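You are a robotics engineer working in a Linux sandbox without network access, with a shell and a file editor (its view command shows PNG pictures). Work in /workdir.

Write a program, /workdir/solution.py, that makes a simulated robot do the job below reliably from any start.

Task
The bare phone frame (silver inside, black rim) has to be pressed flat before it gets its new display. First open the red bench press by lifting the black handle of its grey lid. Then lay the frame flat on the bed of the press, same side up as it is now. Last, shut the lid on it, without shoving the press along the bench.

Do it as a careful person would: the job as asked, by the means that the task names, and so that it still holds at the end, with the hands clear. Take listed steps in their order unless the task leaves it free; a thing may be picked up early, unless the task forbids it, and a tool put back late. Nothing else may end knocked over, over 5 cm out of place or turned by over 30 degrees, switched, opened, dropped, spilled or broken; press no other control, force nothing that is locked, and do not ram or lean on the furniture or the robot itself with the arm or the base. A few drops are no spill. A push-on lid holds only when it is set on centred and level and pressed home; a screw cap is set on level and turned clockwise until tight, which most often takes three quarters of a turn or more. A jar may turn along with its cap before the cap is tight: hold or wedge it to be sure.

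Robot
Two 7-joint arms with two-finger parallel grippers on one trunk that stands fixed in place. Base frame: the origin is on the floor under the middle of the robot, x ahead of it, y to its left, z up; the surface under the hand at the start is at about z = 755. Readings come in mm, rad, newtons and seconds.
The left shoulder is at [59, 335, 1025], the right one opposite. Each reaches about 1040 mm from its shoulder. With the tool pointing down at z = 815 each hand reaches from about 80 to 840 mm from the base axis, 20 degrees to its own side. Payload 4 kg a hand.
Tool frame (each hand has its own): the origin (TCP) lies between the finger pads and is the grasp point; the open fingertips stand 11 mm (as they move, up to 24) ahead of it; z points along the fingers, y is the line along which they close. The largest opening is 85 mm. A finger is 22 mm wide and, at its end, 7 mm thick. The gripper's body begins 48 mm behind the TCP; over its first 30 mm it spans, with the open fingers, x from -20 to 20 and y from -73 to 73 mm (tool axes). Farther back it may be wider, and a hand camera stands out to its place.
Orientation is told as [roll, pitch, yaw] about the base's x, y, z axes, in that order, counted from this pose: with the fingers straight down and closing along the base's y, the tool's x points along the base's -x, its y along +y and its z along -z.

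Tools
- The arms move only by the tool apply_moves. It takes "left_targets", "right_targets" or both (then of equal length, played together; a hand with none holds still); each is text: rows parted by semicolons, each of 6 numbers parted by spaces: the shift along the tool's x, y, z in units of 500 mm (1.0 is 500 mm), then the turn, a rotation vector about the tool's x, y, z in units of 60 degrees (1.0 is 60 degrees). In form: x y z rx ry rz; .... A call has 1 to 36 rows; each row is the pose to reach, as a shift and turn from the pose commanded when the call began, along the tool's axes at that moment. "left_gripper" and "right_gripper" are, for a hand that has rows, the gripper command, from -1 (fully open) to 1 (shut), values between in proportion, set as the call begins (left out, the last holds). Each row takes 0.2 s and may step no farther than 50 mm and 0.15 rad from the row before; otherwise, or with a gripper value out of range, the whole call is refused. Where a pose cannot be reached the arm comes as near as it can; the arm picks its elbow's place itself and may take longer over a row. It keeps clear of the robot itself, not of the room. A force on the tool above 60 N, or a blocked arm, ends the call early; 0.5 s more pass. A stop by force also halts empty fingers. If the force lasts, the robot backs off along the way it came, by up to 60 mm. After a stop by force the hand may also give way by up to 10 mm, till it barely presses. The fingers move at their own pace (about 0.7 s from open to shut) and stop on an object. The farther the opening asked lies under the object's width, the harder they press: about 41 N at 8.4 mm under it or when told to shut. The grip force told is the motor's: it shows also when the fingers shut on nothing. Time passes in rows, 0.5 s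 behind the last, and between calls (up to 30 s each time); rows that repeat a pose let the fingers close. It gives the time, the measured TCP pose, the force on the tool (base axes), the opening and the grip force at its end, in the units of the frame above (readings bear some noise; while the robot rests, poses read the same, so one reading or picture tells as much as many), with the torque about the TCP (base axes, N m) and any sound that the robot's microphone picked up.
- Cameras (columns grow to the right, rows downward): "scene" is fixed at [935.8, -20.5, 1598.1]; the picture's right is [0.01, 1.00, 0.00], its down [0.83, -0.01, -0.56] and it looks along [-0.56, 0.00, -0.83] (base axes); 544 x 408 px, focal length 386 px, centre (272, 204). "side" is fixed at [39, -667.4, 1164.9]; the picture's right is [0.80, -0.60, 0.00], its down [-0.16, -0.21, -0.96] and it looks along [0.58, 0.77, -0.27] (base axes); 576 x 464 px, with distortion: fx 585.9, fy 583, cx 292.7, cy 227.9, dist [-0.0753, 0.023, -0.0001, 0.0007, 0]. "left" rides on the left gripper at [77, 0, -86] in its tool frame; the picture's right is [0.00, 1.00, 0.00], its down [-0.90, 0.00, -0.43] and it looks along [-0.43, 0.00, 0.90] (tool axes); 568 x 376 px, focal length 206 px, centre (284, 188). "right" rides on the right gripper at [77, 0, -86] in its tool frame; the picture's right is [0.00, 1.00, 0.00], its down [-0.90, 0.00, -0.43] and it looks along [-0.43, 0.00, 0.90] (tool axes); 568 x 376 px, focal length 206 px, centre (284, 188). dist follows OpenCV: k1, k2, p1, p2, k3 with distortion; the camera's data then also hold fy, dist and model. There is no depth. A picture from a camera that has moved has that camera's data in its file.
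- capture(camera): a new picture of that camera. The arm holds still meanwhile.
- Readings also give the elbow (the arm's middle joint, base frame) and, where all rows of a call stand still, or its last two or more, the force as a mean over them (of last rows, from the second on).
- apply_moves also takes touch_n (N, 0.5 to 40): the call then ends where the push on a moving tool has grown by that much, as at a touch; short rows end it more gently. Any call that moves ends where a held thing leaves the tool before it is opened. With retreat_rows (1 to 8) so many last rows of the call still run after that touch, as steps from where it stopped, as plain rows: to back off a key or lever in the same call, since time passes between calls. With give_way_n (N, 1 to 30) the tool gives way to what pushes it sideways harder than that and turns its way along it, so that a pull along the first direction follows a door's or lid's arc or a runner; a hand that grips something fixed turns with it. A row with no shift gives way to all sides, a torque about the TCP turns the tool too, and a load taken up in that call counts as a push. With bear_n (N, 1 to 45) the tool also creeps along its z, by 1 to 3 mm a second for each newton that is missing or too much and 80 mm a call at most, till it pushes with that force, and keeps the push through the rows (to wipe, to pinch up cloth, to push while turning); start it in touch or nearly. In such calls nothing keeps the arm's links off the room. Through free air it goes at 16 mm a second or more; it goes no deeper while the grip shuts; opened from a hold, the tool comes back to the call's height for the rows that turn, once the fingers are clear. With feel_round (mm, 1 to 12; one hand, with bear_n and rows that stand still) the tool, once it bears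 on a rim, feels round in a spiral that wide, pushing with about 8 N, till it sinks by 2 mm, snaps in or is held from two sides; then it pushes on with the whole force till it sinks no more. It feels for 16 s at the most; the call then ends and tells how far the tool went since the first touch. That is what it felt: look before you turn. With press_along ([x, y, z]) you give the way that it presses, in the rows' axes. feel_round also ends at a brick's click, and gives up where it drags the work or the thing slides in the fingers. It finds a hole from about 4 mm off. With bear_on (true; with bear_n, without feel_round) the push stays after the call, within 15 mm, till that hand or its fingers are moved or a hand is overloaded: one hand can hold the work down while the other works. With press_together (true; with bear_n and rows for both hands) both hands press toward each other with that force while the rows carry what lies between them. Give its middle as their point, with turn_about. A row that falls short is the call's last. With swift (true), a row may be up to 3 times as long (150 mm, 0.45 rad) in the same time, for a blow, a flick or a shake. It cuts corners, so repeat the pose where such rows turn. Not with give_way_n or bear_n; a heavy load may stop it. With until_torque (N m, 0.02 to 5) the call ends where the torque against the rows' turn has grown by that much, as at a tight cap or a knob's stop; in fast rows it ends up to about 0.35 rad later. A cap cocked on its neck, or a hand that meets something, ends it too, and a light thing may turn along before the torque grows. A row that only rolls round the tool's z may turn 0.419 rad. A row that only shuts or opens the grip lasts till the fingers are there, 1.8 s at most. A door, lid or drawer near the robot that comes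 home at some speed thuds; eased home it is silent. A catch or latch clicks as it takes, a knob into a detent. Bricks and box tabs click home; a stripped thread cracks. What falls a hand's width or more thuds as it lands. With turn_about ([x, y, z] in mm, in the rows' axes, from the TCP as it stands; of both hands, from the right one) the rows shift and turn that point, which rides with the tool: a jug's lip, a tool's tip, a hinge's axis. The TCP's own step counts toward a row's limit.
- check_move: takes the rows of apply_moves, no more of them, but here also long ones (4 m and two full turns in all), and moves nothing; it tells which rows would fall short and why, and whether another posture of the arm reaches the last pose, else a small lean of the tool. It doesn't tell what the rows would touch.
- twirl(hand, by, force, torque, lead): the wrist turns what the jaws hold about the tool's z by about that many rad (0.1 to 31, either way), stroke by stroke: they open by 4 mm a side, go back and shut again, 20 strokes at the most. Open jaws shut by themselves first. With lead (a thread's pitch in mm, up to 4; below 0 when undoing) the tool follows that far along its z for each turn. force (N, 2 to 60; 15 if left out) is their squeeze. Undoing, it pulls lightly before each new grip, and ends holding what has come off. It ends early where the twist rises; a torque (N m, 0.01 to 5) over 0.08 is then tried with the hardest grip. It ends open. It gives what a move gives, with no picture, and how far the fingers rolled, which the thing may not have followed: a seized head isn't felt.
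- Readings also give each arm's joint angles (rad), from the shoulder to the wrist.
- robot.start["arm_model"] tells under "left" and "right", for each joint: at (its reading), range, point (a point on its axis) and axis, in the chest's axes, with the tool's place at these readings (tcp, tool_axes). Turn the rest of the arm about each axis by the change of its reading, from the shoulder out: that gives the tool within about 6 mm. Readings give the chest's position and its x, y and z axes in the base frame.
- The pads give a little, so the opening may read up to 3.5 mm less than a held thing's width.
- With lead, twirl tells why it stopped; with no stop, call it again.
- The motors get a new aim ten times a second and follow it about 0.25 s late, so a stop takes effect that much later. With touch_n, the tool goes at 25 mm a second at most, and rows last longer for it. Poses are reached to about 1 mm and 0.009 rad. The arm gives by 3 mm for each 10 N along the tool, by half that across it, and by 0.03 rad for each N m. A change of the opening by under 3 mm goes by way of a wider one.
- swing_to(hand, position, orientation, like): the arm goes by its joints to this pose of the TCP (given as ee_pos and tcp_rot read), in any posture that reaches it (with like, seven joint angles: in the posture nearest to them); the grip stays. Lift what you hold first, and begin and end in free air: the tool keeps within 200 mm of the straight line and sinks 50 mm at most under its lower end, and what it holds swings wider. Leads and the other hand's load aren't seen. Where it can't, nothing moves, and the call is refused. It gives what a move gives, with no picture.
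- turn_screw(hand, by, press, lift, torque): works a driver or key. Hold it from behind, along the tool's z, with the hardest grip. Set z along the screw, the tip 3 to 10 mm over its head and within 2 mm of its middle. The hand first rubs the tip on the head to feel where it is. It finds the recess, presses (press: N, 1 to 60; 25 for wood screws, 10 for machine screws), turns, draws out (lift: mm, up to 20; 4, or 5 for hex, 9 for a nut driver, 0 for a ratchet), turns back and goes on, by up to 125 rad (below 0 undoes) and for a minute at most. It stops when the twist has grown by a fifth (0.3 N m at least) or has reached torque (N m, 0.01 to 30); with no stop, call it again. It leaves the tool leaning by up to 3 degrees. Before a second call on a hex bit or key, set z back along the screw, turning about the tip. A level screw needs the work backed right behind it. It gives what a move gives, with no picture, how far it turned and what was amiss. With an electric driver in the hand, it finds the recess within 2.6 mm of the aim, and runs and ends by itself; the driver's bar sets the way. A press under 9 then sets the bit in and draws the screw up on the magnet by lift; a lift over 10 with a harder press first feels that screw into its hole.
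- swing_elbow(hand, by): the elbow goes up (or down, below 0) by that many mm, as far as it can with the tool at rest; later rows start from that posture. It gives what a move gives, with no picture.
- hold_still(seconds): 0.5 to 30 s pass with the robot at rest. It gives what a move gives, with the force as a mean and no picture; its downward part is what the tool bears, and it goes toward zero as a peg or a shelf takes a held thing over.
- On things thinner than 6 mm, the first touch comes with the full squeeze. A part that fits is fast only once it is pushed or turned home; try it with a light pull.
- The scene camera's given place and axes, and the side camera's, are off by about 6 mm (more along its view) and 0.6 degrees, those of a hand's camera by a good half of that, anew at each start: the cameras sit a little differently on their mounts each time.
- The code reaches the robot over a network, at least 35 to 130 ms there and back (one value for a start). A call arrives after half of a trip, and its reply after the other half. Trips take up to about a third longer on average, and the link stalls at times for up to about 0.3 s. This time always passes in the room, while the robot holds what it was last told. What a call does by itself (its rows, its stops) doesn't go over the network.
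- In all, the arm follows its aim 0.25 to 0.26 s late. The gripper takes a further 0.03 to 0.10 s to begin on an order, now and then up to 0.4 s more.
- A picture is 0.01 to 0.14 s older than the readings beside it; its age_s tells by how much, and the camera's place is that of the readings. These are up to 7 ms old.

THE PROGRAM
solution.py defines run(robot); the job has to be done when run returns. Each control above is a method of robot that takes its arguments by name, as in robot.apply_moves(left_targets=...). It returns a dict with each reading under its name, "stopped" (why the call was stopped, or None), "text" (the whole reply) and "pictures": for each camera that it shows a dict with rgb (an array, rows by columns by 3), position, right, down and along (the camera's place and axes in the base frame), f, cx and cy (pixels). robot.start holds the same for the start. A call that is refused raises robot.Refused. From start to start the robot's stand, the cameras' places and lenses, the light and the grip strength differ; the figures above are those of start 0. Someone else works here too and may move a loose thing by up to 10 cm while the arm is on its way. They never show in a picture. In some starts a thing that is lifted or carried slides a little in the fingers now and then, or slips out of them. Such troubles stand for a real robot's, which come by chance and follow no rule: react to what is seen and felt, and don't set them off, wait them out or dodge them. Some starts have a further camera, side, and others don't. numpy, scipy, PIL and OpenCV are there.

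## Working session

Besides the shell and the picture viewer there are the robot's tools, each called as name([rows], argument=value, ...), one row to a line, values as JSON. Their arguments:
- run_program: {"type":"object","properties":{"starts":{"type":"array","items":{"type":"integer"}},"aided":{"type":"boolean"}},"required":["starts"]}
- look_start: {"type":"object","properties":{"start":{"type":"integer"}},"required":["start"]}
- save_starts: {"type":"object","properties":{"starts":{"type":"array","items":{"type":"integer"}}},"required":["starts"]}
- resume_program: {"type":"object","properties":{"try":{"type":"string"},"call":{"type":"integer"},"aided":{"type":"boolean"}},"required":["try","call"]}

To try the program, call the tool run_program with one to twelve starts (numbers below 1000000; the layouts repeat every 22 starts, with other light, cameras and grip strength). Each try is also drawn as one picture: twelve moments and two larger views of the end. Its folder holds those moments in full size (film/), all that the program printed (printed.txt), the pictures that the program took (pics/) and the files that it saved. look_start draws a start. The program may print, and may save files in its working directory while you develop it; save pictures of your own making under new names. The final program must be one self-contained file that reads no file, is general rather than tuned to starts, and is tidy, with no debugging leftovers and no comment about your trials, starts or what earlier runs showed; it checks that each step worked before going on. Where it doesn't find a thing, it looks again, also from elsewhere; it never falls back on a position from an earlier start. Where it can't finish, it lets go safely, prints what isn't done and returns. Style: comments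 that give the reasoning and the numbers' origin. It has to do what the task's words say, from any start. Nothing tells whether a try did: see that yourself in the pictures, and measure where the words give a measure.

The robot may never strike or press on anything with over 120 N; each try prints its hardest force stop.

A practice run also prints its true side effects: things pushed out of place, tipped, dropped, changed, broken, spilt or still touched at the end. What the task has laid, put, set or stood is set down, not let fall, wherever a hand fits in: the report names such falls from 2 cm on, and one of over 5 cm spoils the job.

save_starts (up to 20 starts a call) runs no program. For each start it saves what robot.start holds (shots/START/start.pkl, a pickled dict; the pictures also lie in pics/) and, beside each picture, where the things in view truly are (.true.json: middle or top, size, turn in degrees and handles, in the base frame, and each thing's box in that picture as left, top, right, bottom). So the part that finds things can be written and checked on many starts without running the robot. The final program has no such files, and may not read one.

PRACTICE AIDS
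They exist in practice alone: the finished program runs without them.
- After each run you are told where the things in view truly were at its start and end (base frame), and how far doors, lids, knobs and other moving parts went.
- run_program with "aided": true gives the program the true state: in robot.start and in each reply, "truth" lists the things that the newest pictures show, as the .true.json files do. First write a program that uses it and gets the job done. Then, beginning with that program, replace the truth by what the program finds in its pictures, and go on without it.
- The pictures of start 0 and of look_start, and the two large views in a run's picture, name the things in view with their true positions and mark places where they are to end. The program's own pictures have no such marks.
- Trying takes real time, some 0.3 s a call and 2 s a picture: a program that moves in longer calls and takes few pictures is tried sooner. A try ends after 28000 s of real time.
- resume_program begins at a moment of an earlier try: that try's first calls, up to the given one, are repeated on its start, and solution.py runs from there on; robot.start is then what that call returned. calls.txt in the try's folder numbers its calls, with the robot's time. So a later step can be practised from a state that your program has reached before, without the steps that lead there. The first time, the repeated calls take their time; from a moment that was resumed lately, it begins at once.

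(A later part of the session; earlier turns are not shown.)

View /tmp/sheet_030.png

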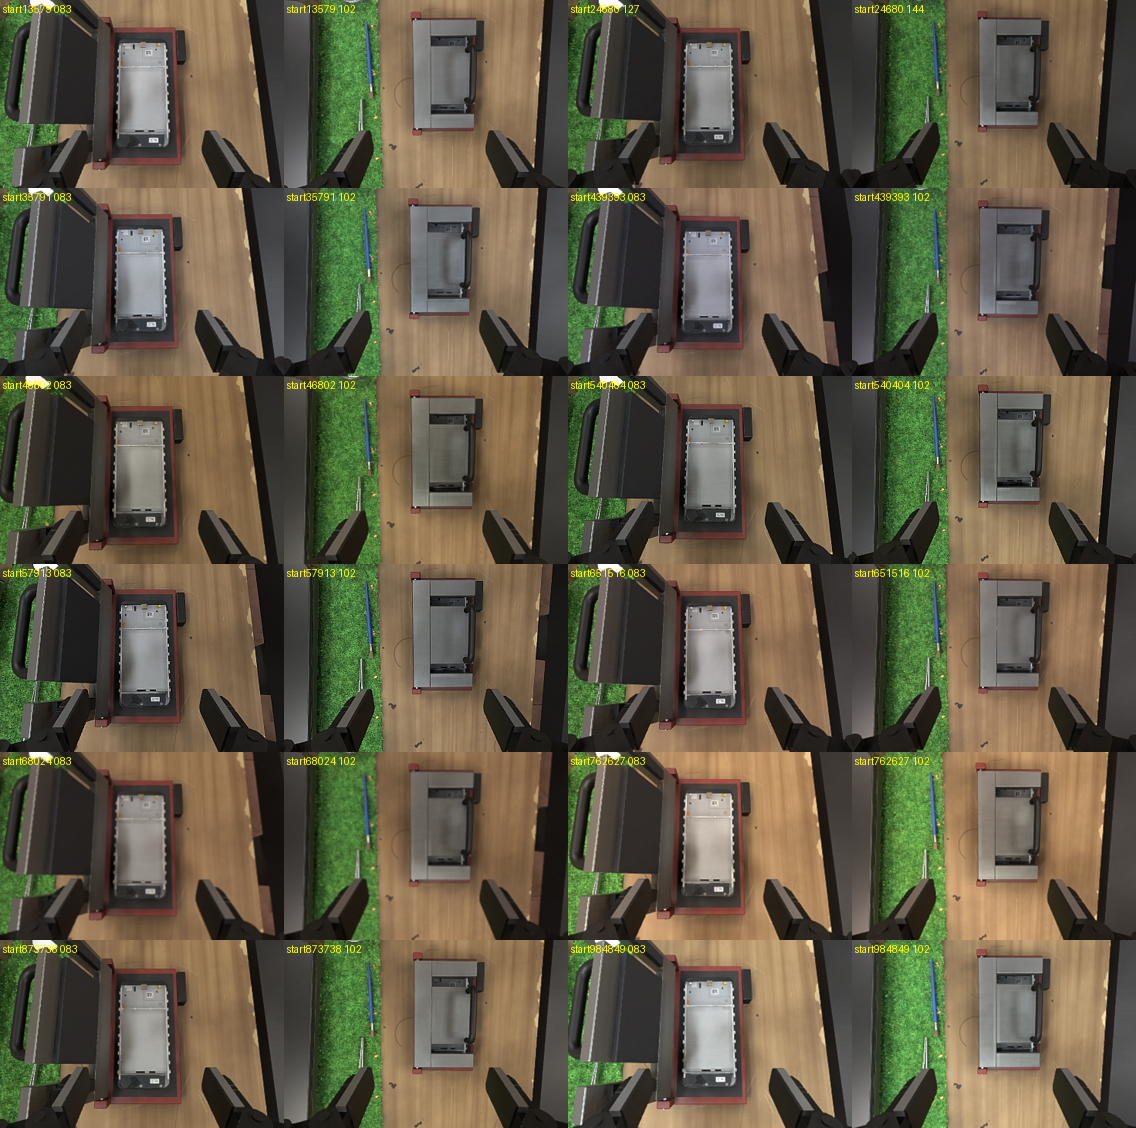

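View /tmp/s246.png

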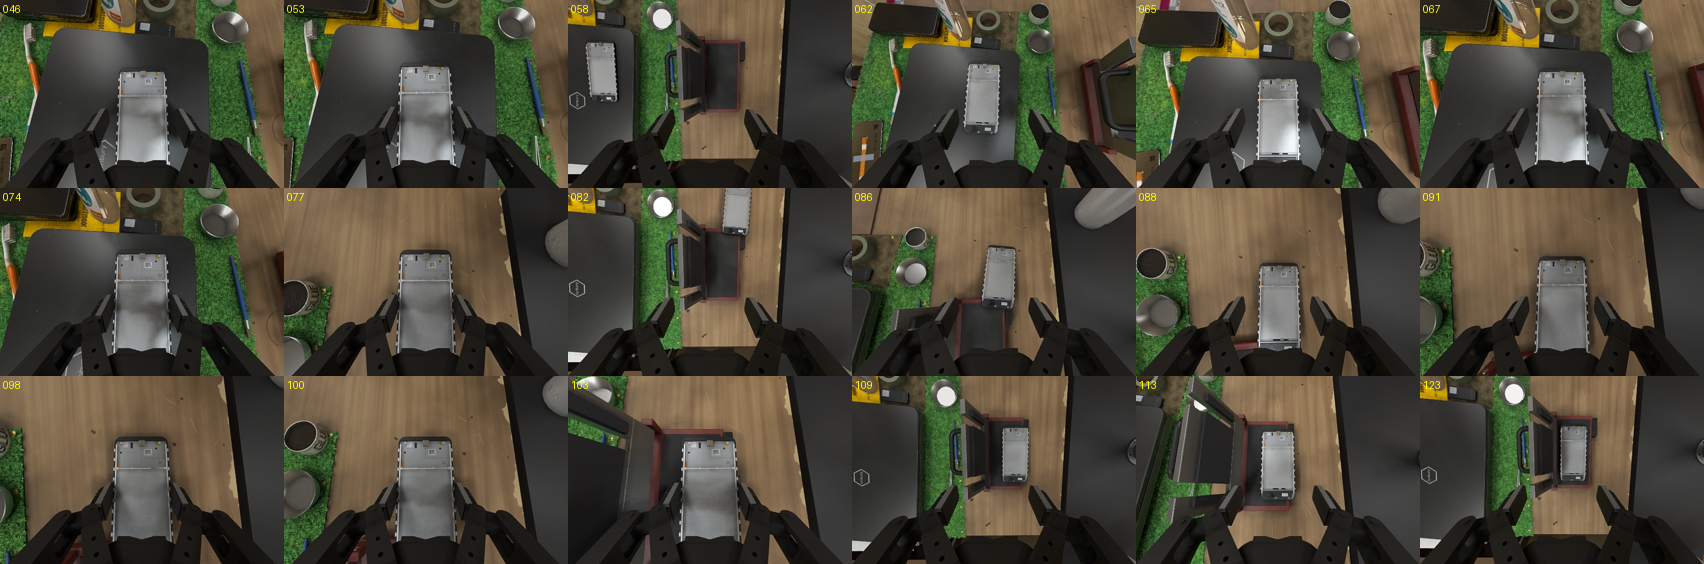

